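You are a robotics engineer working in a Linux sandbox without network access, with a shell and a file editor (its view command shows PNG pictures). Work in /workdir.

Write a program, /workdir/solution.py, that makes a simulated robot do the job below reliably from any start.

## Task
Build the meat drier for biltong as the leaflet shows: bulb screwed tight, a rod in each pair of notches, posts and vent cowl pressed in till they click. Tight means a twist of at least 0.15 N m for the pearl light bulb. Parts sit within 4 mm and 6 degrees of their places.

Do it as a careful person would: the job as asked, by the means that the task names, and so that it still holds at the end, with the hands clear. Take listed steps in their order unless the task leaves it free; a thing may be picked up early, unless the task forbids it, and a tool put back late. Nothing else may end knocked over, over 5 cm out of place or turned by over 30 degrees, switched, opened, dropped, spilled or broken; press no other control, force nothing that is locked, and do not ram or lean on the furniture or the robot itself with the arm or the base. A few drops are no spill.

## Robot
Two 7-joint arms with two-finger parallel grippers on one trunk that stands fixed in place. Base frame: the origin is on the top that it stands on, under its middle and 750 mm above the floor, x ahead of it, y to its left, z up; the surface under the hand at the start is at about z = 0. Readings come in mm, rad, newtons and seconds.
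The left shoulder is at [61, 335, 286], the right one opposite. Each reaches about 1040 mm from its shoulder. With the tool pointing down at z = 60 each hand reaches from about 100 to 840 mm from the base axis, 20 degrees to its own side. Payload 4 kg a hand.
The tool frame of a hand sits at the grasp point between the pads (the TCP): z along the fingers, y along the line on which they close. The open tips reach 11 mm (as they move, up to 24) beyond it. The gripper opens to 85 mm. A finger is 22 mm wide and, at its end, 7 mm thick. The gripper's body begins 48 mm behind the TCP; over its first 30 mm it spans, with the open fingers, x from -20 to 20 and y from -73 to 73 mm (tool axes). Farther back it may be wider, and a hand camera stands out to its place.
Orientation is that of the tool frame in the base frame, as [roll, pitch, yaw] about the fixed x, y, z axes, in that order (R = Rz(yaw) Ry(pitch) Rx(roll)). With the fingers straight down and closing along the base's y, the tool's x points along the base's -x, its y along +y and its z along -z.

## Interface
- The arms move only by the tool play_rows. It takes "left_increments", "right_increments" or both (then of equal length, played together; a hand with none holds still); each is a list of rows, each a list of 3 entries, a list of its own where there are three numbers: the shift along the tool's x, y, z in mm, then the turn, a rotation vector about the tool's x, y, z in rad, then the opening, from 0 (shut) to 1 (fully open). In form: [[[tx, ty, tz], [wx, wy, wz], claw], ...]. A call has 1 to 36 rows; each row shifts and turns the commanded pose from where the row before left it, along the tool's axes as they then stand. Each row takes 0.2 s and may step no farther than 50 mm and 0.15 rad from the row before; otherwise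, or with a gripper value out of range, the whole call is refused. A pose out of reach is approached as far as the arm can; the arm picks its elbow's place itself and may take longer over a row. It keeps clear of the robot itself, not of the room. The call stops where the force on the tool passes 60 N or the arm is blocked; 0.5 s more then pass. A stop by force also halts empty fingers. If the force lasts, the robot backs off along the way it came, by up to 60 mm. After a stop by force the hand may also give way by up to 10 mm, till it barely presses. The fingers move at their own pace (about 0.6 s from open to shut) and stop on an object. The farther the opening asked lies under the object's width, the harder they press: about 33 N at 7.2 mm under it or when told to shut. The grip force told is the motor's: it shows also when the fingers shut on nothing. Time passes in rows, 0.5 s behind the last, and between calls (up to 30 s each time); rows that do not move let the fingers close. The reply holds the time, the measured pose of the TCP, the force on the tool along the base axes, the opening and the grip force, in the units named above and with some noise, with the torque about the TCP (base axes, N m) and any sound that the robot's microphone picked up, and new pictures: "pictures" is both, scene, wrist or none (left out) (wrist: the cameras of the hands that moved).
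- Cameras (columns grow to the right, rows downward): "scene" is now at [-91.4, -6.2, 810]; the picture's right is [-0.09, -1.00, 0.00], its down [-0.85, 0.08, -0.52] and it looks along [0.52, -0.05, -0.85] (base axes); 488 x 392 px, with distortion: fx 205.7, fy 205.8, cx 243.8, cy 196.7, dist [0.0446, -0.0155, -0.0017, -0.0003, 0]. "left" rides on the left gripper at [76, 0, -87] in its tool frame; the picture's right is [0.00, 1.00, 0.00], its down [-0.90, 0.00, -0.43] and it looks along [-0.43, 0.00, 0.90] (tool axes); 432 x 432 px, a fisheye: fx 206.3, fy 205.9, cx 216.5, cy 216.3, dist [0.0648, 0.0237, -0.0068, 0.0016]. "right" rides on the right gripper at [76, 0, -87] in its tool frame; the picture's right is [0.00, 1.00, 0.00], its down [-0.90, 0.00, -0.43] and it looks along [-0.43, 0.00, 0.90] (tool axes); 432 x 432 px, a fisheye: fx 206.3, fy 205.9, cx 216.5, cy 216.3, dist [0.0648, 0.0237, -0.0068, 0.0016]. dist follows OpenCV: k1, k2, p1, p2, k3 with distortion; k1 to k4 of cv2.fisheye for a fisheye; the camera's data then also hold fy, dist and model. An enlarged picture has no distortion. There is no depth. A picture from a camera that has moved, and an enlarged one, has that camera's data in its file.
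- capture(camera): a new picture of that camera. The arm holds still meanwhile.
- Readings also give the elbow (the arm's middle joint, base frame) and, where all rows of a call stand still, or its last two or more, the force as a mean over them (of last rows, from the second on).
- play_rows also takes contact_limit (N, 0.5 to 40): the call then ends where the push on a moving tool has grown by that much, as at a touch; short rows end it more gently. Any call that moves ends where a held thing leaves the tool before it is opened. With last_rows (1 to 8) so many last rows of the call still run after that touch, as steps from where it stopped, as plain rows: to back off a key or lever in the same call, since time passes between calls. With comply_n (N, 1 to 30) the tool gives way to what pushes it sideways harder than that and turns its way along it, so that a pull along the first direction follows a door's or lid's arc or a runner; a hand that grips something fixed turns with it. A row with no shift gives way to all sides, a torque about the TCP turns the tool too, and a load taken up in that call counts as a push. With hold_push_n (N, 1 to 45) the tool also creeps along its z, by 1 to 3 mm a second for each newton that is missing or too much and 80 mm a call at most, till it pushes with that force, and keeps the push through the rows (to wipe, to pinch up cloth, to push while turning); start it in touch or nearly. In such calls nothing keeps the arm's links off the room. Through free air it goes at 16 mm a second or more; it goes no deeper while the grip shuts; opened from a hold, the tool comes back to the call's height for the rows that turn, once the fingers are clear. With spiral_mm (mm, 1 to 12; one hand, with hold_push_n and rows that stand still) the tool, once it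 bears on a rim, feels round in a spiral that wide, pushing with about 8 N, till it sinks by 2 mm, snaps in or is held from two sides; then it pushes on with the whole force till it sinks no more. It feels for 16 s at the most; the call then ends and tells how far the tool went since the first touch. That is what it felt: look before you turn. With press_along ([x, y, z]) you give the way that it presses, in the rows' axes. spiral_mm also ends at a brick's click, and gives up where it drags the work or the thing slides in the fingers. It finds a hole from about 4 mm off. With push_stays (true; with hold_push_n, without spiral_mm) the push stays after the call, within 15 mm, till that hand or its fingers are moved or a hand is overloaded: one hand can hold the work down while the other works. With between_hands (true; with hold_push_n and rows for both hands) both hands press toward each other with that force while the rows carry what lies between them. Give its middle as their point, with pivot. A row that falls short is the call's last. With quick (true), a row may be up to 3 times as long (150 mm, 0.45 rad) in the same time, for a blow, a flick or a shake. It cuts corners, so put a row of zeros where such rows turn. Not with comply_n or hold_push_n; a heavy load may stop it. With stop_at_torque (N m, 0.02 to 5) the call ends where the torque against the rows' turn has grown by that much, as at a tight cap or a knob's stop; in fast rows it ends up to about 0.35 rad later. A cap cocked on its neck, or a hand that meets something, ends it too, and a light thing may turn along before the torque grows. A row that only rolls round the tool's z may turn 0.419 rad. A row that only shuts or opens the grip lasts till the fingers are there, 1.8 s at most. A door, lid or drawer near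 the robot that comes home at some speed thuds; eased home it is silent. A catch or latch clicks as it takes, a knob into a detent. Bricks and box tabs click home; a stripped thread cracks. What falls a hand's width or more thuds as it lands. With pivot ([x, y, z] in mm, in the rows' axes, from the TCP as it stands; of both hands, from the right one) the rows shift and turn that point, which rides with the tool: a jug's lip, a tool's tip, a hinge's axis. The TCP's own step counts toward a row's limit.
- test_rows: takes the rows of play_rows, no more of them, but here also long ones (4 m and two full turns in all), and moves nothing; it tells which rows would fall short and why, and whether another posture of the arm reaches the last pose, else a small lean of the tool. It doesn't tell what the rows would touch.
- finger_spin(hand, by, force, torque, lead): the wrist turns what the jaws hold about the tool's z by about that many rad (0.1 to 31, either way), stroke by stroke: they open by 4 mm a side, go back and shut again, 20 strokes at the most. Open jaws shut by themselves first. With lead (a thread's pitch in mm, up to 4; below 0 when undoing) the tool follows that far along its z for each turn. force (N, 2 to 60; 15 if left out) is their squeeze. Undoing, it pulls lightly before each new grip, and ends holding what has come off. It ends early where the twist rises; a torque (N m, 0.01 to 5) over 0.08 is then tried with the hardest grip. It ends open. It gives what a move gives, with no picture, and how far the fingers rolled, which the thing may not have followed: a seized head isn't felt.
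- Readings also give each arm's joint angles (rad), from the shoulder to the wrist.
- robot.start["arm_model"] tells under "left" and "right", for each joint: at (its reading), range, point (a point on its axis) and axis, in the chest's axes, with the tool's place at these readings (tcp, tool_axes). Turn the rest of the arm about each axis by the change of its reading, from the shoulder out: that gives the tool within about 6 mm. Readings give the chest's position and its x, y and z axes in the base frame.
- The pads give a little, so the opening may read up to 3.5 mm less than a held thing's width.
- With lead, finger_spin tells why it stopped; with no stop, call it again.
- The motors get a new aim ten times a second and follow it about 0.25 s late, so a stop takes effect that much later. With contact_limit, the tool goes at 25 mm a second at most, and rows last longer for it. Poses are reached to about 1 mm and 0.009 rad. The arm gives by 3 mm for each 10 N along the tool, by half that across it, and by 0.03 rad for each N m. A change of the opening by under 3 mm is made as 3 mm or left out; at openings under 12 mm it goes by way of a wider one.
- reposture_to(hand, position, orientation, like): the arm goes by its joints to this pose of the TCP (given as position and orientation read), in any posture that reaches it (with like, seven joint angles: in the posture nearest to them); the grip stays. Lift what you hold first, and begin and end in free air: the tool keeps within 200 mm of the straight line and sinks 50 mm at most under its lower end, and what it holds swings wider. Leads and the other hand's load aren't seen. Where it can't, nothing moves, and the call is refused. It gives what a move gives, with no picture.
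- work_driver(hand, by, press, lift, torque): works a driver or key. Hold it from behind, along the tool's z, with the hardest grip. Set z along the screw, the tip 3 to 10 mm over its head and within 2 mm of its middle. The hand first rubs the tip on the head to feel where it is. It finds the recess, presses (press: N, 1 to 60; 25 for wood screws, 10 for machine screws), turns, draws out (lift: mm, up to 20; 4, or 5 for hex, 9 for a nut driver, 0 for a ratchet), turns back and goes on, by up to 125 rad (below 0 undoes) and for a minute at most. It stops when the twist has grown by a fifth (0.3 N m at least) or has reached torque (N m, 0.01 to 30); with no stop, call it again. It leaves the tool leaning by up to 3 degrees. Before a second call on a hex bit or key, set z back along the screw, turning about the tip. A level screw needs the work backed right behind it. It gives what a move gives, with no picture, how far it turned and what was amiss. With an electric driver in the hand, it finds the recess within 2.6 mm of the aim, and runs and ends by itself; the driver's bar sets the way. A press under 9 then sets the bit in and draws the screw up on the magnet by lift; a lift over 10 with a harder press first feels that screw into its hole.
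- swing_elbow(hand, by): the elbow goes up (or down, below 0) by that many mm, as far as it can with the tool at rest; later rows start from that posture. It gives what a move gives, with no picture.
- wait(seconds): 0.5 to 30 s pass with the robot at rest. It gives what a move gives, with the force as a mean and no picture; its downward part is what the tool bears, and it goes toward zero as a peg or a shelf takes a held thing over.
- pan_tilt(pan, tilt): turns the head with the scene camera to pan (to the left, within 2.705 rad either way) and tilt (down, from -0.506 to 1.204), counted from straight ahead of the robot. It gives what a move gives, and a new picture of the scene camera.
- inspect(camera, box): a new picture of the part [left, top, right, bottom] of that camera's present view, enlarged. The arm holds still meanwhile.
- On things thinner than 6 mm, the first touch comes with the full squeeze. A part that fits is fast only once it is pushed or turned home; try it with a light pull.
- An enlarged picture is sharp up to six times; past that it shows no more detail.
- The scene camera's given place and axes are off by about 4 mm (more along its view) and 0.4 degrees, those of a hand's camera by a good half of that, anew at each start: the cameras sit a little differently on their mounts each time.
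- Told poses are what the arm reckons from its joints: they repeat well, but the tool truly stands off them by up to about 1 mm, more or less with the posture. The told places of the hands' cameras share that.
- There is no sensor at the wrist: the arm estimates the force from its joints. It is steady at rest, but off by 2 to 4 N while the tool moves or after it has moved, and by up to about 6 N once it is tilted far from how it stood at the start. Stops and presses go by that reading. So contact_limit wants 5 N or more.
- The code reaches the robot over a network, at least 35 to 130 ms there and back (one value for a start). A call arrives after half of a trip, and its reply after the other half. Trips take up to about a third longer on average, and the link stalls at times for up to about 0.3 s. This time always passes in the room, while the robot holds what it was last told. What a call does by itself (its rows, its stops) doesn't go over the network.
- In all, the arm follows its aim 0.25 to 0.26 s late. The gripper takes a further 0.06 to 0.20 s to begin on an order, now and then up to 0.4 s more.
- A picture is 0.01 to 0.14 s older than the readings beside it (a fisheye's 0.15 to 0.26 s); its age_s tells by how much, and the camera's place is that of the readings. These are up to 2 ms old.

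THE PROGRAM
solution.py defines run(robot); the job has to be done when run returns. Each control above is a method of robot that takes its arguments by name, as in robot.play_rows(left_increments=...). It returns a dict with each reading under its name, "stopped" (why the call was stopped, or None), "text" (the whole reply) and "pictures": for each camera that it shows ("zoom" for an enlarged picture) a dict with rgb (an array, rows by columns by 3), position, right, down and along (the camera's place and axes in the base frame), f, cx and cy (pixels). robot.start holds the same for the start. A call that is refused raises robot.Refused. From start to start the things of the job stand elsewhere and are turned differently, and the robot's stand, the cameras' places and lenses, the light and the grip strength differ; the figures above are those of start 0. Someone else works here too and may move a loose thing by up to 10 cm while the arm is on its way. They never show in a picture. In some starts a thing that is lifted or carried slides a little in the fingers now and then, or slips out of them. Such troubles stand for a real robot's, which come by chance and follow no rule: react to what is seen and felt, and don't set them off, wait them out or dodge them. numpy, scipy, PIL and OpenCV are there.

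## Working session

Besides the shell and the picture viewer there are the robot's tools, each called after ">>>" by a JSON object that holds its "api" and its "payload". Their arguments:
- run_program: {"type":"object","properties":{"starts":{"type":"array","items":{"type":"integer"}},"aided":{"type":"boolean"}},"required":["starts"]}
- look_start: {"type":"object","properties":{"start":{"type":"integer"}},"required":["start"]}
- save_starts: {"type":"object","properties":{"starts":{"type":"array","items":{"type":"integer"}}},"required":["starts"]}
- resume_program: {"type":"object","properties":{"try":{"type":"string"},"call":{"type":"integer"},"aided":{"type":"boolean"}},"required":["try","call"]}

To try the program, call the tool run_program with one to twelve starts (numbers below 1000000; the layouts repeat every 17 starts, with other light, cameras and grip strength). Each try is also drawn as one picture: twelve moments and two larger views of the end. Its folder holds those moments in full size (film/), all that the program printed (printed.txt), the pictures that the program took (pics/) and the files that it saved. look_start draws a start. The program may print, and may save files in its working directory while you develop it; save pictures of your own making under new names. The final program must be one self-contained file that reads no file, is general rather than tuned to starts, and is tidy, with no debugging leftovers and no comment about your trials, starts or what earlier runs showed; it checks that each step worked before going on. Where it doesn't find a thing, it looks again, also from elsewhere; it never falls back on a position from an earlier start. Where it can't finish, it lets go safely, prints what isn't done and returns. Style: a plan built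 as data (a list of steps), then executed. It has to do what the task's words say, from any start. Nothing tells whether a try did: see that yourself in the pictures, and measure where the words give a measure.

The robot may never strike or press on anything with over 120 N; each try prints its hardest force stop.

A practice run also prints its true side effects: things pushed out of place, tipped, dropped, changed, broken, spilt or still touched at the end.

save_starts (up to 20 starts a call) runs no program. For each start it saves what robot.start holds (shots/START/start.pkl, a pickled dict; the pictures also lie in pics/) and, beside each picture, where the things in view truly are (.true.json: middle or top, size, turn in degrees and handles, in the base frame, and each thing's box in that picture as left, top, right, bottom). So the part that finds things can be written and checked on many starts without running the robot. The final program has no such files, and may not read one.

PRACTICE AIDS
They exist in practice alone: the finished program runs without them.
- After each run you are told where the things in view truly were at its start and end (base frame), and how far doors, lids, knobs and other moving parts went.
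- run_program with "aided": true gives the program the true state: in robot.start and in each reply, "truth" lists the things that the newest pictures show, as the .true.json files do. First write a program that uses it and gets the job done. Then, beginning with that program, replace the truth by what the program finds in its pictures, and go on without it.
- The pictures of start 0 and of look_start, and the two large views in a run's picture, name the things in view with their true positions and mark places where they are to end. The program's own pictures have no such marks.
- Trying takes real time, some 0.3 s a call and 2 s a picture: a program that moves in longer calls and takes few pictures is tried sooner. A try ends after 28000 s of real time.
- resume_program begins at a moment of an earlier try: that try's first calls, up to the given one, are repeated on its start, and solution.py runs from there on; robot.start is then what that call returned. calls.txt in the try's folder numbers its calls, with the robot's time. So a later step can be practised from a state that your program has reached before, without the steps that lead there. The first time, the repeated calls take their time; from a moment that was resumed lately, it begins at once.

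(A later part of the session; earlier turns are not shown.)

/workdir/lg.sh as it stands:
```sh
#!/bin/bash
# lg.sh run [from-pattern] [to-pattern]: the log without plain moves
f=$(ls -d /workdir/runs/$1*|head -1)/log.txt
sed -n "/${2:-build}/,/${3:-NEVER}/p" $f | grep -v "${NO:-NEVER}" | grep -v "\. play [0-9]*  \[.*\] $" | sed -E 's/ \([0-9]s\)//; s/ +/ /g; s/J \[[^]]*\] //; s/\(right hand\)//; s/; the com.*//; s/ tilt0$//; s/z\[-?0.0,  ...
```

```bash
cd /workdir; grep "^  8[4-9] \|^  9[0-6] " runs/056_start135/log.txt | cut -c1-150 | sed 's/J \[.*\] //'; grep "^  8[0-9] \|^  9[0-9] " runs/056_start136/log.txt | head -0;  NO="fit #\|pane_depth\|{'cl': 10}" ./lg.sh 056_start136 "= 0 " "= 1 " | cut -c1-150 | head -40
```

```text
  84  146.5     < fit #80 BULB q0.70 [-26.7  64.9 125.9] z[-0.04, -0.01, 1.0] h16.0 ERR[0.9 0.1 0.4] tilt2 (0s)
  84  146.5     < fit #81 BULB q0.53 [-32.   64.1 113.1] z[-0.34, -0.11, 0.93] h14.3 ERR[ -0.6   0.5 -11.5] tilt2 (0s)
  84  146.5     < fit #82 BULB q0.71 [-26.7  64.9 125.8] z[-0.02, -0.01, 1.0] h17.1 ERR[0.7 0.2 0.3] tilt2 (0s)
  84  146.5    < look_at_grip check_grip  grip [-1.7  0.2 16. ] [  0.4 -50.4  -0.6] ERR[0.9 0.1 0.4] tilt2 (0s)
  85  149.4    . play 6 {'contact_limit': 10} [  8.6  68.8 130.1] w43.6 F [0, 1, 1] 
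  85  149.4   > insert 
  87  149.4     < fit #83 BASE q0.85 [-0.2 65.8 40. ] z[-0.0, -0.0, 1.0] h-0.0 ERR[-0.6  0.1 14. ] tilt0 (0s)
  89  149.4      < fit #84 BULB q0.66 [ -1.1  66.5 118.4] z[-0.09, -0.04, 0.99] h15.8 ERR[ 1.7  0.8 -0. ] tilt2 (0s)
  89  149.4      < fit #85 BULB q0.54 [ -9.2  64.5 101.4] z[-0.4, -0.15, 0.91] h15.5 ERR[ -2.6   0.1 -15.9] tilt2 (0s)
  89  149.4      < fit #86 BULB q0.66 [ -1.1  66.6 118.3] z[-0.12, -0.05, 0.99] h16.8 ERR[ 2.1  0.8 -0.1] tilt2 (0s)
  89  149.4     < look_at_grip check_grip  grip [-2.1  0.4 15.2] [ -0.8 -54.1  -1. ] ERR[ 1.7  0.8 -0. ] tilt2 (1s)
  90  152.9     . play 3 {'contact_limit': 20} [ 10.7  68.4 131.1] w43.6 F [-3, 0, 2] 
  91  154.5    . play 9 {'contact_limit': 7} [ 10.1  68.8 124.6] w43.6 F [-1, 0, 3] stopped in row 5 (right han
  92  155.5    . play 2  [ 10.3  69.1 130.4] w43.6 F [-2, 1, 1] 
  94  155.5     < fit #87 BASE q0.83 [-0.2 65.3 39.9] z[-0.0, -0.0, 1.0] h-0.0 ERR[-0.6 -0.3 13.9] tilt0 (0s)
  96  155.5      < fit #88 BULB q0.63 [ -0.3  66.1 120.9] z[0.35, 0.08, 0.94] h17.3 ERR[-2.2 -0.5  2.2] tilt8 (0s)
  96  155.5      < fit #89 BULB q0.53 [-12.   63.6  99.4] z[-0.33, -0.13, 0.93] h15.7 ERR[ -5.4  -0.3 -19.3] tilt8 (0s)
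  96  155.5      < fit #90 BULB q0.73 [ -1.5  66.  119.2] z[0.33, 0.04, 0.94] h17.4 ERR[-3.3 -0.2  0.4] tilt8 (0s)
  96  155.5      < fit #91 BULB q0.61 [ -0.9  65.9 120. ] z[-0.37, -0.14, 0.92] h-172.8 ERR[6.1 2.  1.5] tilt8 (0s)
  96  155.5     < look_at_grip check_grip SLID grip [-1.6 -0.1 15.5] [ 109.7  -11.4 -137.6] ERR[6.1 2.  1.5] tilt8 (2s)
44 > build ==================== 0 screw in the bulb real 265s
48 < choose [0.7, 0.0, 14.0, 9.0]
48 > pick 
52 . play 2 {'cl': 20} [-180.2 111.7 112.5] w60.0 F [0, 0, -2] 
53 . play 9 {'cl': 10} [-184.8 124.7 63. ] w60.0 F [1, 1, 1] 
54 > bring 
55 . play 5 {'cl': 10} [-184.8 124.2 98.4] w44.0 F [0, 0, -2] 
57 < look_at_grip check_grip grip [0.1 0.4 3.1] [-2.2 -3.2 0.4] ERR[-2.5 2.7 1.4]
58 . play 12 {'cl': 10} [-138.2 118.8 104. ] w44.0 F [0, 1, -1] 
60 < look_at_grip check_grip grip [0.6 0.6 3.4] [-0.4 1.1 0.6] ERR[-0.5 1.9 0.1] tilt15
61 . play 3 {'cl': 10} [-119.7 118.2 104.1] w44.0 F [-1, 0, -2] 
63 < look_at_grip check_grip grip [1. 0.4 3.6] [-0.1 -1. -0.2] ERR[-1. 2.3 0. ] tilt15
64 . play 11 {'cl': 10} [-54.7 119.1 132. ] w44.0 F [-2, 0, -1] 
66 < look_at_grip check_grip grip [0.4 0. 2.6] [-0. -0. 0.] ERR[-0.4 3. 0.9] tilt15
67 . play 4 {'cl': 10} [-35. 99.9 131.6] w44.0 F [-2, -1, 1] 
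69 < look_at_grip check_grip grip [0.5 0.6 2.9] [-0.7 2.4 1.3] ERR[-0.5 1.3 1.2] tilt15
70 . play 3 {'cl': 10} [-22.6 86.8 131. ] w44.0 F [-1, -1, 1] 
72 < look_at_grip check_grip grip [0.8 0.9 2.8] [-0.1 2.1 0.7] ERR[-0.8 2. 0.7] tilt15
73 . play 6 {'cl': 10} [ -1.8 64.9 123.2] w44.0 F [0, 1, 1] 
73 > insert 
77 < look_at_grip check_grip SLID grip [1.8 0.8 1.6] [-2.8 -9.9 -0.9] ERR[-2. 2.8 2.3] tilt15
78 . play 3 {'cl': 20} [ -0.8 66.5 122.7] w44.0 F [-1, 0, -2] 
80 . play 9 {'cl': 7} [ -1.6 66.1 117.4] w44.0 F [-2, 0, 0] stopped in row 4 : TOUCH
85 < look_at_grip check_grip SLID grip [1.2 1.1 2.8] [-6.3 13.6 13.6] ERR[-0.1 -1.4 1.2] tilt23
86 . play 7 {'cl': 20} [ 0.1 64.6 124.5] w44.0 F [0, 0, -2] 
89 < line_up again
90 . play 9 {'cl': 7} [ -0.1 64.4 106.6] w44.0 F [0, 2, 1] stopped in row 9 : TOUCH
90 < insert height 7.7
90 > release 
96 < standing 6.5
96 < choose [0.0, 0.0, 1.0, 10.0]
96 > pick 
100 . play 2 {'cl': 20} [ -2.4 66.3 155.3] w60.5 F [-1, -1, -1] 
103 . play 9 {'cl': 10} [ -0.6 65.3 104.1] w60.5 F [-2, 1, 1] 
105 . fing 0 {'by': 20, 'force': 15, 'torque': 0.25, 'lead': 3.6} [ 0. 65.3 98.2] w63.2 F [0, 0, -1] the twist at the wrist rose to the torque asked f
105 < screw True height 0.6
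105 > release 
111 < standing 1.3
111 < build DONE screw in the bulb miss [-0.1 0.2 1.3] tilt 0.1 (19s)
Done: screw in the bulb
```

```bash
cd /workdir; for r in 056_start136 056_start132; do grep "BULB\|detect bulb\|> pick\|bulb does" runs/$r/log.txt | head -16 | cut -c1-130; done; grep -n "^GLASS\|^GLOBE\|^CAP\|^RING" src/b_shapes.py; grep -h "detect bulb" runs/0[345]*/log.txt | grep "z\[[^]]*, \(0.9[0-9]*\|1.0\)\]" | cut -c1-130 | head -20
```

```text
  35   56.4   < fit #23 BULB q0.35 [-0.8 58.7 82. ] z[0.71, -0.7, 0.04] h21.4 ERR[175.9 -58.3  34.5] tilt0 (0s)
  35   56.4   < fit #24 BULB q0.48 [-187.3  127.    53. ] z[-0.83, 0.42, 0.37] h-200.2 ERR[ 8.6 -4.   1.3] tilt0 (0s)
  35   56.4   < fit #25 BULB q0.52 [-209.3  224.5   22.4] z[0.97, 0.02, 0.23] h-6.8 ERR[-35.9  98.6 -27.6] tilt0 (0s)
  35   56.4   < fit #26 BULB q0.85 [-186.4  124.4   61.4] z[0.12, -0.11, 0.99] h-134.4 ERR[-2.3  0.   2.1] tilt0 (0s)
  35   56.4   < fit #27 BULB q0.39 [ -0.5  56.8 109. ] z[0.05, -0.16, 0.99] h-138.1 ERR[184.4 -66.9  49.6] tilt0 (0s)
  35   56.4   < fit #28 BULB q0.00 [-351.7  272.4   47.5] z[0.0, 0.0, 1.0] h-135.0 ERR[-166.2  146.6  -12. ] tilt0 (0s)
  35   56.4  < detect bulb 1 [-186.4  124.4   61.4] z[0.12, -0.11, 0.99] h-43.3 ERR[-2.3  0.   2.1] tilt0 (6s)
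  48  105.7   < fit #51 BULB q0.72 [-186.1  124.3   60.5] z[0.09, -0.23, 0.97] h-46.5 ERR[-1.6  1.5  1.4] tilt0 (0s)
  48  105.7   > pick 
  51  112.2    < fit #52 BULB q0.53 [-185.4  124.3   60.6] z[0.1, -0.24, 0.97] h-218.2 ERR[-1.1  1.6  1.5] tilt0 (0s)
  57  119.9     < fit #53 BULB q0.26 [-185.3  124.6   95.3] z[0.16, -0.25, 0.96] h-218.3 ERR[-2.5  2.7  1.4] tilt0 (0s)
  57  119.9     < fit #54 BULB q0.22 [-184.5  123.5   95.9] z[0.18, -0.27, 0.95] h-217.4 ERR[-1.9  1.8  2. ] tilt0 (0s)
  57  119.9     < fit #55 BULB q0.27 [-185.2  124.5   95.3] z[0.17, -0.25, 0.95] h-219.3 ERR[-2.5  2.6  1.4] tilt0 (0s)
  57  119.9     < fit #56 BULB q0.23 [-185.   124.2   95.5] z[0.13, -0.27, 0.96] h-218.0 ERR[-1.7  2.5  1.6] tilt0 (0s)
  57  119.9     < fit #57 BULB q0.20 [-184.8  124.1   95.6] z[0.08, -0.22, 0.97] h-218.5 ERR[-0.9  1.9  1.4] tilt0 (0s)
  57  119.9     < fit #58 BULB q0.22 [-184.9  124.1   95.5] z[0.2, -0.32, 0.93] h-217.2 ERR[-2.5  3.1  1.9] tilt0 (0s)
  35   58.5   < fit #23 BULB q0.30 [-322.3  152.8   29.8] z[-0.11, 0.97, 0.22] h-293.8 ERR[-136.1   15.7  -19.9] tilt0 (0s)
  35   58.5   < fit #24 BULB q0.34 [ 0.1 59.4 80.4] z[0.92, -0.39, -0.07] h-259.2 ERR[173.5 -60.7  34.2] tilt0 (0s)
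  35   58.5   < fit #25 BULB q0.51 [-185.3  126.7   56. ] z[0.33, 0.86, 0.39] h-286.3 ERR[-4.6 -9.1  4.1] tilt0 (0s)
  35   58.5   < fit #26 BULB q0.73 [-185.1  124.9   61. ] z[-0.28, 0.12, 0.95] h-135.4 ERR[ 3.2 -1.6  2.1] tilt0 (0s)
  35   58.5   < fit #27 BULB q0.00 [-318.4  144.    58.4] z[0.0, 0.0, 1.0] h-135.0 ERR[-133.6   19.    -1.1] tilt0 (0s)
  35   58.5   < fit #28 BULB q0.37 [ -0.2  57.2 109.1] z[0.03, -0.18, 0.98] h-138.6 ERR[184.3 -65.6  49.8] tilt0 (0s)
  35   58.5  < detect bulb 2 [-185.1  124.9   61. ] z[-0.28, 0.12, 0.95] h-203.4 ERR[ 3.2 -1.6  2.1] tilt0 (7s)
  48  108.0   < fit #51 BULB q0.75 [-185.   125.2   60.3] z[-0.41, 0.12, 0.9] h-205.7 ERR[ 5.  -1.4  2. ] tilt0 (0s)
  48  108.0   > pick 
  51  115.2    < fit #52 BULB q0.34 [-185.1  125.    59.9] z[-0.42, 0.11, 0.9] h-197.4 ERR[ 5.  -1.4  1.6] tilt0 (0s)
screw in the bulb: the bulb does not show where it was
  56  123.6   < fit #53 BULB q0.72 [-185.2  125.1   59.8] z[-0.41, 0.12, 0.9] h-198.2 ERR[ 4.8 -1.3  1.5] tilt0 (0s)
  56  123.6   < fit #54 BULB q0.73 [-185.3  125.2   58.8] z[-0.4, 0.11, 0.91] h-197.1 ERR[ 4.5 -1.2  0.4] tilt0 (0s)
  56  123.6   < fit #55 BULB q0.75 [-185.1  125.1   59.5] z[0.06, -0.22, 0.97] h-85.0 ERR[-1.   2.8  0.3] tilt0 (0s)
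  56  123.6   > pick 
  59  129.5    < fit #56 BULB q0.44 [-185.4  124.8   59. ] z[-0.36, 0.1, 0.93] h-195.7 ERR[ 4.  -1.4  0.4] tilt0 (0s)
138:GLOBE = [(22.5 * np.sin(t), 22.5 * np.cos(t)) for t in np.radians(np.arange(0, 181, 12))]
139:GLASS = GLOBE[:11] + [(13.2, -24)]
140:CAP = [(13, -24), (13, -42), (7, -47.5)]
183:RING = Shape(marks=[mark(circle(20.3, 14.5)), mark(circle(15, 14.5))], colour='wood', spots=circle(17.6, 14.5, 8))
  35   63.0  < detect bulb 1 [-185.6  125.3   60.5] z[0.05, -0.02, 1.0] h-135.1 ERR[-1.4  0.5  1. ] tilt0 (34s)
  35   57.8  < detect bulb 1 [-185.7  123.8   61.3] z[0.09, -0.1, 0.99] h-48.1 ERR[-2.   0.1  1.9] tilt0 (7s)
 105  158.9    < detect bulb 1 [-63.7  51.8  87.7] z[-0.07, -0.03, 1.0] h-134.0 ERR[0.4 0.7 0.3] tilt0 (2s)
  35   56.0  < detect bulb 1 [-184.9  126.    60.4] z[0.0, 0.24, 0.97] h-270.9 ERR[-0.1 -2.   1.2] tilt0 (7s)
  35   57.9  < detect bulb 1 [-184.8  124.5   61. ] z[0.14, -0.11, 0.98] h-38.1 ERR[-1.7  0.9  1.7] tilt0 (7s)
  35   55.9  < detect bulb 1 [-184.7  125.3   61.2] z[0.11, -0.14, 0.98] h-51.7 ERR[-1.2  2.   1.9] tilt0 (7s)
  35   56.7  < detect bulb 1 [-184.6  125.1   61.4] z[0.11, -0.14, 0.98] h-51.7 ERR[-1.2  1.9  2.1] tilt0 (7s)
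  35   57.5  < detect bulb 1 [-184.2  125.9   59.4] z[0.1, -0.08, 0.99] h-40.7  (6s)
  37   81.3  < detect bulb 1 [-185.7  126.4   60.3] z[-0.27, 0.13, 0.95] h-204.9 ERR[ 3.2 -0.9  1.3] tilt0 (7s)
  35   59.3  < detect bulb 2 [-185.7  124.8   60. ] z[-0.29, 0.13, 0.95] h-204.4 ERR[ 2.8 -1.8  1.1] tilt0 (8s)
  35   60.2  < detect bulb 2 [-185.7  125.8   59.8] z[0.09, -0.09, 0.99] h-42.7 ERR[-2.   1.9  0.4] tilt0 (7s)
  35   58.5  < detect bulb 2 [-185.1  124.9   61. ] z[-0.28, 0.12, 0.95] h-203.4 ERR[ 3.2 -1.6  2.1] tilt0 (7s)
  35   56.4  < detect bulb 1 [-186.4  124.4   61.4] z[0.12, -0.11, 0.99] h-43.3 ERR[-2.3  0.   2.1] tilt0 (6s)
```

```bash
cd /workdir; grep -l "BULB.*tilt23" runs/051*/log.txt; for r in 121 122 120 119 117; do NO="xx" ./lg.sh 051_start$r "= 0 " "= 1 " | grep -A14 FAULT | grep "TRUE\|BULB\|bulb" | cut -c1-140 | head -6; echo; done; grep -n "^HOLDER" -A3 src/b_shapes.py
```

```text
runs/051_start121/log.txt
70 TRUE [-128.3 89.7 47. ] {'yaw': -54.0, 'tilt': 23, 'foot_top_z': [5.0, 90.0]}
screw in the bulb: the bulb slipped out of the fingers
75 < fit #65 BULB q0.18 [-135.8 92.9 94.9] z[-0.05, 0.19, 0.98] h-1.6 ERR[-6.9 0.8 35.6] tilt23
75 < fit #66 BULB q0.79 [-124.8 90.3 59. ] z[-0.0, 0.04, 1.0] h2.5 ERR[ 3.6 0.1 -0.5] tilt23
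78 < fit #67 BULB q0.74 [-124.5 90.4 59.4] z[-0.01, 0.03, 1.0] h-42.5 ERR[ 3.9 0.3 -0. ] tilt23

62 TRUE [ 11.7 245.2 19. ] {'yaw': -152.0, 'tilt': 77, 'foot_top_z': [-16.0, 54.0]}
screw in the bulb: the bulb slipped out of the fingers
67 < fit #63 BULB q0.08 [ 26.8 230.2 76.3] z[0.67, -0.68, 0.3] h-225.6 ERR[ 6.7 -6.6 53.5] tilt77
67 < fit #64 BULB q0.61 [ 19.5 235. 22.4] z[0.58, -0.78, 0.22] h-239.0 ERR[ 0.5 -0.4 0.6] tilt77
70 < fit #65 BULB q0.41 [ 19.8 234.4 22.2] z[0.58, -0.8, 0.19] h-229.3 ERR[ 0.8 -0.9 0.9] tilt77

75 TRUE [-163.6 45.8 31. ] {'yaw': -19.0, 'tilt': 77, 'foot_top_z': [-3.0, 65.0]}
screw in the bulb: the bulb slipped out of the fingers
80 < fit #93 BULB q0.02 [-98.2 68.1 115.3] z[-0.71, 0.7, 0.1] h-295.1 ERR[74.3 13.5 83. ] tilt77
80 < fit #94 BULB q0.07 [-90.2 67.6 35. ] z[-0.67, 0.73, 0.14] h-290.7 ERR[81.7 12.7 2.2] tilt77
80 < fit #95 BULB q0.07 [-124.7 41.9 115.9] z[-0.75, 0.65, 0.11] h-288.3 ERR[ 48.3 -12.1 83.6] tilt77
81 > seek bulb

70 TRUE [-62.5 118.7 94. ] {'yaw': 133.0, 'tilt': 0, 'foot_top_z': [59.0, 129.0]}
72 < fit #85 BULB q0.09 [-61.6 115. 129.3] z[-0.0, -0.03, 1.0] h-225.2 ERR[ 0.9 -3.2 22.8]
72 < fit #86 BULB q0.45 [-63.1 118.8 107.6] z[-0.02, 0.02, 1.0] h-224.8 ERR[-0.3 -0.1 1.1]
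72 < fit #87 BULB q0.38 [-61.8 116.6 109.6] z[-0.04, -0.06, 1.0] h-224.9 ERR[ 1.1 -1.3 3.2]
72 < fit #88 BULB q0.37 [-63. 118.6 107.8] z[-0.08, -0.05, 1.0] h-225.0 ERR[0.4 0.5 1.3]
72 < fit #89 BULB q0.32 [-63.2 119.1 107.4] z[0.21, -0.32, 0.92] h-223.0 ERR[-3.3 4.5 1.9]

62 TRUE [-352.4 45.1 50. ] {'yaw': -162.0, 'tilt': 81, 'foot_top_z': [14.0, 86.0]}
64 < fit #64 BULB q0.09 [-341.9 34.6 64.1] z[0.7, -0.67, 0.27] h-216.4 ERR[ 1.8 -2.2 10.7] tilt81
64 < fit #65 BULB q0.31 [-343.1 36. 53.2] z[0.73, -0.66, 0.17] h-212.3 ERR[ 0.2 -0.8 1.1] tilt81
64 < fit #66 BULB q0.30 [-342.8 35.7 53.5] z[0.73, -0.66, 0.17] h-206.4 ERR[ 0.5 -1.1 1.4] tilt81
64 < fit #67 BULB q0.28 [-343.3 36.2 53. ] z[0.75, -0.64, 0.16] h-212.3 ERR[-0.2 -0.9 0.9] tilt81
64 < fit #68 BULB q0.32 [-343.1 35.9 52.6] z[0.76, -0.63, -0.17] h-47.4 ERR[-0.1 -1.3 4.7] tilt81

177:HOLDER_MARKS = [mark(circle(19.1, 28)), mark(circle(14.7, 28))]
178:HOLDER = Shape(marks=HOLDER_MARKS, colour='pale', spots=circle(16.7, 28, 8))
179-BASE = Shape(marks=plate_marks(-BASE_THICK, 0) + [mark(oblong(10.55, 10.55, 0, x, y)) for x, y in HOLES],
180-             colour='wood', spots=oblong(60, 55, 0))
181-BASE_AND_HOLDER = Shape(marks=[BASE.marks] + HOLDER_MARKS)
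```

```bash
cd /workdir && ls && wc -l src/* && cat src/g_builder.py
```

```text
__pycache__
aside_test.py
cal2.py
cal_test.py
dev.py
e1.py
e2.py
e3.py
e40.py
e41.py
e42.py
ed.py
ev.py
exp1.py
exp2.py
hooks.py
lg.sh
lib0.py
lib1.py
lk.py
mk.py
mont.py
mounts.pkl
o1.txt
o2.txt
off.py
pads_test.py
pics
rep.py
runs
s1.pkl
s1.txt
s2.pkl
s2.txt
s3.pkl
shots
show.py
solution.py
src
src_031
src_039
src_049
src_053
start0
t1.py
t10.py
t11.py
t12.py
t13.py
t14.py
t15.py
t16.py
t17.py
t18.py
t19.py
t2.py
t20.py
t21.py
t22.py
t23.py
t24.py
t25.py
t26.py
t27.py
t28.py
t3.py
t30.py
t31.py
t32.py
t33.py
t34.py
t35.py
t36.py
t37.py
t38.py
t39.py
t4.py
t40.py
t41.py
t5.py
t6.py
t7.py
t8.py
t9.py
tools.py
v
v1.py
v2.py
wrist.py
x_band.py
  306 src/a_core.py
  376 src/b_shapes.py
  130 src/c_kinds.py
  139 src/d_relief.py
   57 src/e_mover.py
  283 src/f_seeker.py
  485 src/g_builder.py
   30 src/h_plan.py
 1806 total
# ---------------------------------------------------------------- handling the parts

@dataclass
class Step:
    """One part to build in. Poses are in the base's frame."""
    words: str
    kind: Kind
    seat: np.ndarray            # where the part ends
    entry: float                # how far above its seat it is lined up
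    inside: float               # the height above its seat below which it can only be on its way in
    guide: Shape                # what it is lined up by
    fasten: str = None          # the Builder's method that makes it fast
    outside: np.ndarray = None  # for a panel, the side of the frame on which it is raised


class Builder(Seeker):
    """Picks the parts up and builds them in."""

    def way_in(self, kind, hold):
        """How far back from a grasp the finger tips are clear of the part."""
        body = apply(inverse(hold), kind.body)
        return finger_tip(kind.gap) + 12 - body[abs(body[:, 0]) < 25, 2].min()

    def grasp_costs(self, part, pose, holds, relief, lift=0):
        """What it costs to hold a part at a pose, for each of some grasps and each turn that leaves it the same."""
        kind = part.kind
        costs, yaws = np.full((2, len(holds), len(kind.alike)), np.inf)
        for row, hold in enumerate(holds):
            back = shift(0, 0, -self.way_in(kind, hold))
            for column, same in enumerate(kind.alike):
                tool = pose @ same @ hold
                cost = 0
                for hand, opening in ((tool, kind.gap), (tool, kind.width), (tool @ back, kind.gap),
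                                      (moved(tool, Z * lift), kind.width)):
                    cost = cost if cost == np.inf else max(cost, self.room(relief, hand, opening))
                if cost < np.inf:
                    yaws[row, column], lean = self.arm.split(tool)
                    costs[row, column] = cost + lean @ lean / 1600 + 4 * abs(tool[2, 1])
        rank = np.sqrt(np.arange(len(holds)) / len(holds))
        return costs + rank[:, None], np.where(costs < np.inf, yaws, 0)

    def choose(self, taking, setting):
        """The cheapest grasp with the turns at which the part is taken and set, given the costs of both."""
        (first, first_yaws), (last, last_yaws) = taking, setting
        now = self.arm.split(self.arm.aim)[0]
        total = ((first + abs(first_yaws - now) / 900)[:, :, None] + last[:, None]
                 + abs(first_yaws[:, :, None] - last_yaws[:, None]) / 200)
        return total.min(), *np.unravel_index(total.argmin(), total.shape)

    def pick(self, part, hold):
        kind = part.kind
        back = shift(0, 0, -self.way_in(kind, hold))
        self.travel(part.pose @ hold @ back)
        self.move(opening=kind.gap, rest=2)
        tilt = min(3, 60 / kind.shape.radius)
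        twist = 0 if kind.round and part.pose[2, 2] > .9 else tilt
        pose, match = self.fit(part, [self.take(self.in_view(part))], (2, 2, .3, tilt, tilt, twist))
        if match > kind.sure * .7:
            part.pose = pose
        elif not part.hidden:
            part.hidden = True
            raise Trouble(f'the {kind.name} does not show where it was')
        part.hidden, tool = False, part.pose @ hold
        self.place_tool(tool @ back, Z * -back[2, 3])
        if self.move(self.arm.aim @ inverse(back), step=6, contact_limit=10):
            self.move(self.arm.aim @ back)
            raise Trouble(f'the fingers met something on their way to the {kind.name}')
        self.move(opening=max(kind.width - 8, 0), rest=1)
        if abs(self.arm.width - kind.width) > min(3.5, kind.width / 2):
            self.move(opening=kind.gap, rest=1)
            self.move(self.arm.aim @ back)
            raise Trouble(f'the fingers did not close on the {kind.name}')
        off = inverse(self.arm.pose) @ tool
        self.held, self.grip_width, self.source = part, self.arm.width, part.pose
        self.grip = moved(turn(Y * turn_of(off)[1]), off[:3, 3] * (1, 0, 1)) @ inverse(hold)
        self.first_grip, part.pose = self.grip, self.arm.pose @ self.grip

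    def in_view(self, part, margin=8):
        """The corners of a box round a part."""
        return apply(part.pose, corners(part.kind.body.min(0) - margin, part.kind.body.max(0) + margin))

    def place_tool(self, goal, point):
        """Goes to a pose, and makes up for the arm's coarse steps so that a point in the tool frame is right."""
        if self.move(goal, step=20, rest=1, contact_limit=20):
            raise Trouble('something is in the way')
        for _ in range(3):
            miss = apply(goal, point) - apply(self.arm.pose, point)
            if abs(miss[:2]).max() < .55:
                break
            self.move(moved(self.arm.aim, miss * (1, 1, 0)), rest=1)

    def between_pads(self, pose):
        """Whether the held part would touch both pads if it were at a pose."""
        x, y, z = apply(inverse(self.arm.pose) @ pose, self.held.kind.body).T
        y = y[(abs(x) < 12) & (z > -15) & (z < finger_tip(self.arm.width) - 3)]
        return len(y) > 0 and max(abs(y.max() - self.arm.width / 2), abs(y.min() + self.arm.width / 2)) < 2.5

    def pane_depth(self):
        """How far behind the TCP a held pane's edge is, by how wide its tint shows in front of the grey pads."""
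        rays = apply(self.arm.pose, lattice(spread(29, 42, .25), np.arange(-6, 6, .04), [-33]))
        picture = self.take(rays)
        red, green, _ = picture.at(cv2.GaussianBlur(picture.rgb, (0, 0), 1), picture.project(rays)).T + 10
        tint = np.median(np.log(green / red).reshape(-1, 300), axis=0)
        band = np.flatnonzero(tint > np.percentile(tint, 35) + .035)
        return 84 - 54 * 3 / (np.ptp(band) * .04) if len(band) > 25 else np.inf

    def likelier(self, pictures, fit, other):
        """Of two fits of the held part, the first, unless the other is clearly better and between the pads."""
        shape, (pose, match), (rival, better) = self.held.kind.shape, fit, other
        needed = max(1.15 * evidence(shape, pose, pictures) + 30, 20)
        clear = better > match + .12 or better > match - .08 and evidence(shape, rival, pictures) > needed
        return other if clear and self.between_pads(rival) else fit

    def swings(self, pictures):
        """The best matching poses of the held part among all the ways it can have slid and swung between the pads."""
        kind, pivot = self.held.kind, self.arm.pose @ shift(0, 0, 8)
        reach = min(abs(apply(self.first_grip, kind.body)[:, 0]).max(), 66)
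        poses, scores = [], []
        for pitch in spread(-44, 44, 2):
            axes = pivot @ turn(Y * pitch)
            pose = axes @ shift(0, 0, -8) @ self.first_grip
            shifts = lattice(spread(-reach, reach, 3), [0], spread(-12, 57, 3)) @ axes[:3, :3].T
            rates = rate(kind.shape, pose, pictures, 1.2, shifts=shifts, count=120)
            poses.append(moved(pose, shifts[rates.argmax()]))
            scores.append(rates.max())
        peaks = ndimage.maximum_filter(scores, 3) == scores
        return [poses[index] for index in np.argsort(scores)[::-1] if peaks[index]][:5]

    def second_view(self):
        """A picture of the held part before another background: the hand moves a little, and comes back."""
        aim, tool = self.arm.aim, self.arm.pose
        self.move(moved(aim, 12 * Z + 7 * aim[:3, 0]), rest=1)
        picture, back = self.take(self.in_view(self.held, 25), 'scene'), tool @ inverse(self.arm.pose)
        picture.told, picture.arm_boxes = back @ picture.told, [(back @ pose, half) for pose, half in picture.arm_boxes]
        self.move(aim, rest=1)
        return picture

    def or_swung(self, fit, pictures, telling):
        """A fit of the held part, or a quite different one if the telling pictures and then a second view show it."""
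        part, tool, ways = self.held, self.arm.pose, self.arm.pose[:3, (0, 2)].T
        for lead in (100, 200):
            fits = [self.fit(part, pictures, (2, .4, 2, .2, 1, .2), guess, frame(part.middle, tool[:3, :3]))
                    for guess in self.swings(telling)]
            own, *others = (evidence(part.kind.shape, pose, telling, ways) * self.between_pads(pose)
                            for pose, _ in [fit] + fits)
            if max(others) < 1.15 * max(own, 0) + lead:
                return fit
            if lead == 100:
                view = self.second_view()
                pictures, telling = pictures + [view], telling + [view]
        return fits[np.argmax(others)]

    def look_at_grip(self, pictures=(), doubt=1):
        """How the held part now sits in the fingers, as the cameras show it."""
        part, tool, shape = self.held, self.arm.pose, self.held.kind.shape
        flat, first = part.kind in (END_KIND, PANE_KIND), part.pose
        side_view = self.take(self.in_view(part, 25), 'scene')
        pictures = [*pictures, self.take(self.in_view(part)), side_view]
        if part.kind is PANE_KIND:
            pictures.append(self.close_up(apply(part.pose, part.kind.body), 11))
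            drop = -apply(self.grip, Z * PANEL_HEIGHT)[2] - self.pane_depth()
            if drop > 8 and angle(first[:3, 2], -tool[:3, 2]) < 6:
                first = moved(first, tool[:3, 2] * min(drop, 35))
        pivot, roll = tool @ shift(0, 0, 8), 2 if part.kind is BULB_KIND else .2
        tilt = min(15, 30000 / shape.radius ** 2) * doubt
        near, wide = (.7 * doubt, .4, doubt, roll, tilt / 5, roll), (2, .4, 8, roll, min(tilt, 20), roll)
        fit = self.likelier(pictures, self.fit(part, pictures, near, first, pivot),
                            self.fit(part, pictures, wide, moved(first, -Z * 8), pivot))
        level = moved(fit[0], tool[:3, 2] * ((part.pose - fit[0])[:3, 3] @ tool[:3, 2]))
        axis = level[:3, 2] if level[2, 2] > .9 else Z
        dropped = max((moved(level, -axis * by) for by in spread(0, 51, .75)),
                      key=lambda guess: evidence(shape, guess, pictures))
        fit = self.likelier(pictures, fit, self.fit(part, pictures, near, dropped, pivot))
        if flat or part.kind is POST_KIND or doubt > 2 or fit[1] < part.kind.sure:
            fit = self.or_swung(fit, pictures, [side_view] if flat else pictures)
        pose, match = self.or_tipped(part, fit, pictures) if part.kind is BULB_KIND and doubt > 1 else fit
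        return inverse(tool) @ (pose if match > part.kind.sure / 2 and self.between_pads(pose) else first)

    def take_up(self, grip):
        self.grip, self.held.pose = grip, self.arm.pose @ grip

    def has_slid(self, doubt=1):
        """Looks at the held part; if it has slid in the fingers, takes up how it now sits."""
        grip, body = self.look_at_grip((), doubt), self.held.kind.body
        slid = np.linalg.norm(apply(grip, body) - apply(self.grip, body), axis=1).max() > 6
        if slid:
            self.take_up(grip)
        return slid

    def is_over(self, pose):
        return np.linalg.norm(offset(self.held.kind, self.held.pose, pose)[0][:2]) < 8

    def carry(self, goal):
        """Takes the held part to a pose, low and slowly, and looks at it on the way.

        After a touch it backs off, and goes on higher unless the part is seen to hang lower."""
        part, relief, clearance = self.held, self.relief(), 13
        for _ in range(8):
            load = apply(self.grip, part.kind.body[::3])
            cloud = np.vstack([hand_points(round(part.kind.width)), load])
            legs = route(self.arm, relief, self.board.pose, cloud, goal @ inverse(self.grip), clearance, True)
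            way = stretches(self.arm, relief, load, legs)
            while way:
                if self.move(*way.pop(0), rest=1, contact_limit=10):
                    self.move(moved(self.arm.behind, Z * 8), step=10, rest=1, contact_limit=15)
                    clearance += 0 if self.has_slid(3) else 14
                    break
                if way and self.has_slid():
                    break
            else:
                return
            if self.is_over(self.source) and self.grip[2, 3] > self.first_grip[2, 3] + 10:
                raise Trouble(f'the {part.kind.name} has slid in the fingers')
        raise Trouble(f'the {part.kind.name} does not get through')

    def bring(self, step, seat):
        """Takes the held part to above its seat. A panel goes up outside the frame, leaning towards it."""
        part, above = self.held, moved(seat, Z * step.entry)
        if self.is_over(seat):
            self.move(moved(self.arm.aim, Z * (above[2, 3] - part.pose[2, 3])), step=15)
        elif step.outside is None:
            self.carry(above)
        else:
            outside = self.base.pose[:3, :3] @ step.outside
            self.carry(moved(seat, 35 * outside + 10 * Z))
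            self.has_slid()
            leaning = frame(seat[:3, 3] + 35 * outside, (turn(np.cross(outside, Z) * 5) @ seat)[:3, :3])
            for height in (10, step.entry + 5):
                self.move(moved(leaning, Z * height) @ inverse(self.grip), step=25, rest=1)
            if self.has_slid():
                self.move(moved(leaning, Z * height) @ inverse(self.grip), step=25)
            self.move(above @ inverse(self.grip), step=25, rest=1)

    def locate_base(self, guide, pictures, guess=None):
        """Refines the base's pose by a shape in its frame, and with it those of the parts that are built in."""
        old, shifts = self.base.pose, lattice(spread(-8, 8, 1), spread(-8, 8, 1), [0])
        guess = old if guess is None else guess
        guess = moved(guess, Z * (BASE_LEVEL - guess[2, 3]))
        self.shade(pictures, self.base)
        scores = rate(guide, guess, pictures, .7, shifts=shifts, count=200) - .008 * np.linalg.norm(shifts, axis=1)
        guess = moved(guess, shifts[scores.argmax()])
        pose, match = self.fit(self.base, pictures, (1, 1, .5, 0, 0, .8), guess, shape=guide)
        if match > .3:
            self.base.pose = pose
            for thing in self.things:
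                if thing.seat is not None:
                    thing.pose = pose @ inverse(old) @ thing.pose
        return match > .3

    def base_has_moved(self):
        """Looks round the base's place with the scene camera, and takes up where it is if it has been moved."""
        old = self.base.pose
        pictures = [self.take(apply(old, oblong(*np.add(BASE_HALF, 110), 0)), 'scene')]
        self.shade(pictures, self.base)
        places = apply(old, lattice(spread(-110, 110, 4), spread(-110, 110, 4), [0]))
        attitudes = [upright((0, 0, 0), heading(old) + yaw) for yaw in spread(-48, 48, 4)]
        there = self.fit(self.base, pictures, (2, 2, 0, 0, 0, 1))[1]
        for guess in scan(BASE, pictures, places, attitudes, 2, 30):
            pose, match = self.fit(self.base, pictures, (3, 3, 0, 0, 0, 2), guess)
            if match > max(there + .15, BASE_KIND.sure):
                return self.locate_base(BASE, pictures, pose)
        return False

    def line_up(self, step, same, doubt):
        """Holds the part right above its seat, as the cameras show both."""
        part = self.held
        heights = apply(step.seat @ same, part.kind.body)[:, 2]
        lowest = part.kind.body[heights < heights.min() + 6]
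        pictures = [self.close_up(apply(part.pose, lowest), 16)]
        if step.guide:
            pictures.append(self.take(apply(self.base.pose, step.guide.marks[:, 0])))
            if not self.locate_base(step.guide, pictures) and step.guide is BASE and self.base_has_moved():
                raise Trouble('the base has been moved')
        self.take_up(self.look_at_grip(pictures, doubt))
        above = moved(self.base.pose @ step.seat @ same, Z * step.entry)
        self.place_tool(above @ inverse(self.grip), apply(self.grip, lowest.mean(0)))

    def height(self, step):
        """How far the held part is above its seat."""
        return offset(step.kind, self.held.pose, self.base.pose @ step.seat)[0][2]

    def insert(self, step, same):
        """Lowers the held part into its seat until it touches, and lines it up anew where it touches too soon."""
        for attempt in range(5):
            self.line_up(step, same, 1 + attempt)
            self.arm.said = ''
            for end, pace, limit in ((step.entry - 25, 3, 7), (15, 8, 15), (-12, 3, 9)):
                way = self.height(step) - max(end, -12)
                if way > 0 and self.move(moved(self.arm.aim, -Z * way), step=pace, contact_limit=limit):
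                    break
            if self.height(step) < step.inside or step.fasten == 'press' and self.clicked:
                if not step.fasten and self.height(step) > 2:
                    self.move(rest=4, hold_push_n=10, press_along=(-self.arm.pose[2, :3]).tolist())
                return
            self.move(moved(self.arm.aim, Z * (step.entry - self.height(step))), step=10, rest=1)
        raise Trouble(f'the {step.kind.name} does not go in')

    @property
    def clicked(self):
        return 'snap' in self.arm.said or 'click' in self.arm.said

    def press(self, step):
        self.move(rest=9, hold_push_n=25)
        return self.clicked

    def push_home(self, part):
        """Presses on a part's top with the shut fingers; returns whether it has clicked."""
        top = apply(part.pose, Z * part.kind.body[:, 2].max())
        relief, now = self.relief(part), self.arm.split(self.arm.aim)[0]
        above = min((hand_pose(top + Z * (finger_tip(0) + 12), now + yaw) for yaw in [0] + both_ways(45, 180)),
                    key=lambda pose: self.room(relief, moved(pose, -Z * 20), 0))
        self.move(opening=0, rest=1)
        self.travel(above)
        if self.move(moved(above, -Z * 20), step=3, contact_limit=7):
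            self.move(rest=9, hold_push_n=35)
        self.move(above, step=15)
        return self.clicked

    def screw(self, step):
        part, self.held = self.held, None
        for _ in range(3):
            self.arm.call('finger_spin', by=20, force=15, torque=.25, lead=3.6)
            if self.arm.reply['stopped'] or 'torque asked for' in self.arm.reply['text']:
                break
        self.held, part.pose = part, self.arm.pose @ self.grip
        return 'torque asked for' in self.arm.reply['text']

    def release(self):
        part, self.held = self.held, None
        self.move(opening=part.kind.gap, rest=1)
        self.move(self.arm.aim @ shift(0, 0, -self.way_in(part.kind, inverse(self.grip))), step=20)

    def lower(self, most):
        """Lowers the held part until it touches, and lets go of it there."""
        self.move(moved(self.arm.aim, -Z * most), step=4, contact_limit=7)
        self.release()

    def set_down(self, goal):
        """Puts the held part down at a pose."""
        if not self.is_over(goal):
            self.carry(moved(goal, Z * 30))
            self.take_up(self.look_at_grip())
        height = offset(self.held.kind, self.held.pose, goal)[0][2]
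        goal = nearest_alike(self.held.kind, goal, self.held.pose)
        self.place_tool(moved(goal, Z * height) @ inverse(self.grip), self.grip[:3, 3])
        self.lower(height + 15)

    def way_aside(self, thing, onward=None):
        """The cheapest way to a roomy spot on the board, and on from there: its cost, the grasp, and both poses."""
        kind, relief, ways = thing.kind, self.relief(thing), [(np.inf, None, None, None)]
        taking = self.grasp_costs(thing, thing.pose, kind.grasps, relief, 25)
        lying = shift(*-thing.middle[:2], -apply(thing.pose, kind.body)[:, 2].min()) @ thing.pose
        spots = relief.clearings(self.board.pose, thing.middle) if taking[0].min() < np.inf else []
        for spot, attitude in itertools.product(spots, turns(6)):
            goal = shift(*spot) @ attitude @ lying
            if relief.gap(apply(goal, kind.body), 9) > -2:
                there = self.grasp_costs(thing, goal, kind.grasps, relief, 25)
                cost, index, first, last = self.choose(taking, there)
                cost += np.linalg.norm(spot - thing.middle) / 200 + (self.choose(there, onward)[0] if onward else 0)
                ways.append((cost, kind.grasps[index], thing.pose @ kind.alike[first], goal @ kind.alike[last]))
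        return min(ways, key=lambda way: way[0])

    def put_aside(self, thing, hold, start, goal):
        thing.pose = start
        self.pick(thing, hold)
        self.set_down(goal)

    def nudge(self, part):
        """Pushes a part a little way towards free room with the shut fingers."""
        relief, body = self.relief(part), apply(part.pose, part.kind.body)
        foot, top = body[:, 2].min(), body[:, 2].max()
        crest = body[body[:, 2] > top - 2].mean(0)
        ways = circle(1, 0, 16)
        for way in ways[np.argsort(-relief.spaces(crest + 35 * ways, foot))[:5]]:
            rear = min((body - crest)[abs((body - crest) @ np.cross(Z, way)) < 12] @ way) - 14
            for depth, lean, yaw in itertools.product((.7, .35), (0, 20, 40), range(0, 360, 90)):
                tip = crest + rear * way - Z * depth * (top - foot)
                start = hand_pose(tip, np.degrees(np.arctan2(way[1], way[0])) + yaw, np.cross(Z, way) * lean)
                start, back = start @ shift(0, 0, -finger_tip(0)), shift(0, 0, -60)
                end = moved(start, 45 * way)
                if max(self.room(relief, pose, 0) for pose in (start @ back, start, end, end @ back)) < np.inf:
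                    self.move(opening=0, rest=1)
                    self.travel(start @ back)
                    self.move(start, end, step=4, contact_limit=7)
                    return self.move(self.arm.aim @ back, step=15)
        raise Trouble(f'the hand has no room at the {part.kind.name}')

    def make_room(self, part, setting):
        """Moves a part that can't be taken to its seat from where it lies, or else a loose part next to it."""
        loose = [t for t in self.things if t.seat is None and t.kind in {GUARD_KIND, COWL_KIND, LID_KIND} - {part.kind}
                 and np.linalg.norm(apply(t.pose, t.kind.body) - part.middle, axis=1).min() < 120]

        def gain(*without):
            taking = self.grasp_costs(part, part.pose, part.kind.grasps, self.relief(part, *without), 25)
            return min(self.choose(taking, setting)[0], taking[0].min() + 15)

        costs = {part: self.way_aside(part, setting)[0]}
        for thing in loose:
            after = min(gain(thing), gain(*loose) + 10)
            costs[thing] = after + self.way_aside(thing)[0] if after < gain() else np.inf
        thing = min(costs, key=costs.get)
        if costs[thing] == np.inf:
            return self.nudge(part)
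        if thing is not part and not self.confirm(thing):
            return self.seek(thing)
        cost, *way = self.way_aside(thing, setting if thing is part else None)
        if cost < np.inf:
            self.put_aside(thing, *way)

    def handle(self, step, part, resting):
        """Takes a part from where it is to its seat and makes it fast if the grasp allows; returns whether it is."""
        kind, seat, relief = part.kind, self.base.pose @ step.seat, self.relief(part)
        holds = kind.grasps[:1] if resting else kind.grasps
        setting = self.grasp_costs(part, seat, holds, relief, step.entry)
        cost, index, first, last = self.choose(self.grasp_costs(part, part.pose, holds, relief, 25), setting)
        if cost == np.inf:
            return self.make_room(part, setting)
        part.pose = part.pose @ kind.alike[first]
        self.pick(part, holds[index])
        if not resting:
            self.bring(step, seat @ kind.alike[last])
            self.insert(step, kind.alike[last])
        fast = step.fasten and angle(self.arm.pose[:3, 2], -Z) < 4 and getattr(self, step.fasten)(step)
        self.take_up(inverse(self.arm.pose) @ moved(part.pose, Z * max(-self.height(step), 0)))
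        self.release()
        return fast

    def standing(self, step, part):
        """How far above its end place a part stands in its seat, by the last pictures; infinite if it isn't in it."""
        miss, tilt = offset(part.kind, part.pose, self.base.pose @ step.seat)
        if np.linalg.norm(miss) > 40 or tilt > 20:
            return np.inf
        free = quality(part.kind.shape, part.pose, self.pictures)
        if step.guide:
            self.locate_base(step.guide, self.pictures)
        seat = nearest_alike(part.kind, self.base.pose @ step.seat, part.pose)
        fits = [self.fit(part, self.pictures, (1.5, 1.5, 1, .4, .4, .4), moved(seat, Z * rise))
                for rise in (0, max(offset(part.kind, part.pose, seat)[0][2], 6))]
        pose, match = fits[int(fits[1][1] * .9 > fits[0][1])]
        miss, _ = offset(part.kind, pose, seat)
        if match < .8 * free or np.linalg.norm(miss[:2]) > 3.5:
            return np.inf
        part.pose = pose
        return miss[2]

    def build(self, step):
        """Does one step, over again where it goes wrong, until the part is seen in its seat."""
        part = next(thing for thing in self.things if thing.kind is step.kind and thing.seat is None)
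        fast, self.arm.said = False, ''
        for attempt in range(9):
            try:
                if not self.confirm(part, attempt > 0):
                    self.base_has_moved()
                    self.seek(part)
                height = self.standing(step, part)
                if (fast or not step.fasten) and height < 3:
                    part.seat = step.seat
                    return
                fast, resting = False, step.fasten and height < step.inside
                if resting and step.fasten == 'press':
                    fast = self.push_home(part)
                else:
                    fast = self.handle(step, part, resting)
            except Trouble as trouble:
                print(f'{step.words}: {trouble}')
                self.recover()
        raise Lost(f'the {part.kind.name} could not be built in')

    def recover(self):
        """Puts what is held back, or else down where it is, and draws the hand back."""
        for _ in range(2):
            with suppress(Trouble):
                if self.held:
                    self.has_slid(2)
                    return self.set_down(self.source)
        with suppress(Trouble):
            if self.held:
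                return self.lower(self.hovering(self.held.kind, self.held.pose) + 15)
        self.move(self.arm.aim @ shift(0, 0, -60), step=10, contact_limit=15)

    def clear_off(self):
        """Leaves the hand empty and well above everything."""
        if self.held:
            self.recover()
        self.move(moved(self.arm.aim, Z * max(400 - self.arm.aim[2, 3], 0)), step=20, contact_limit=15)
```

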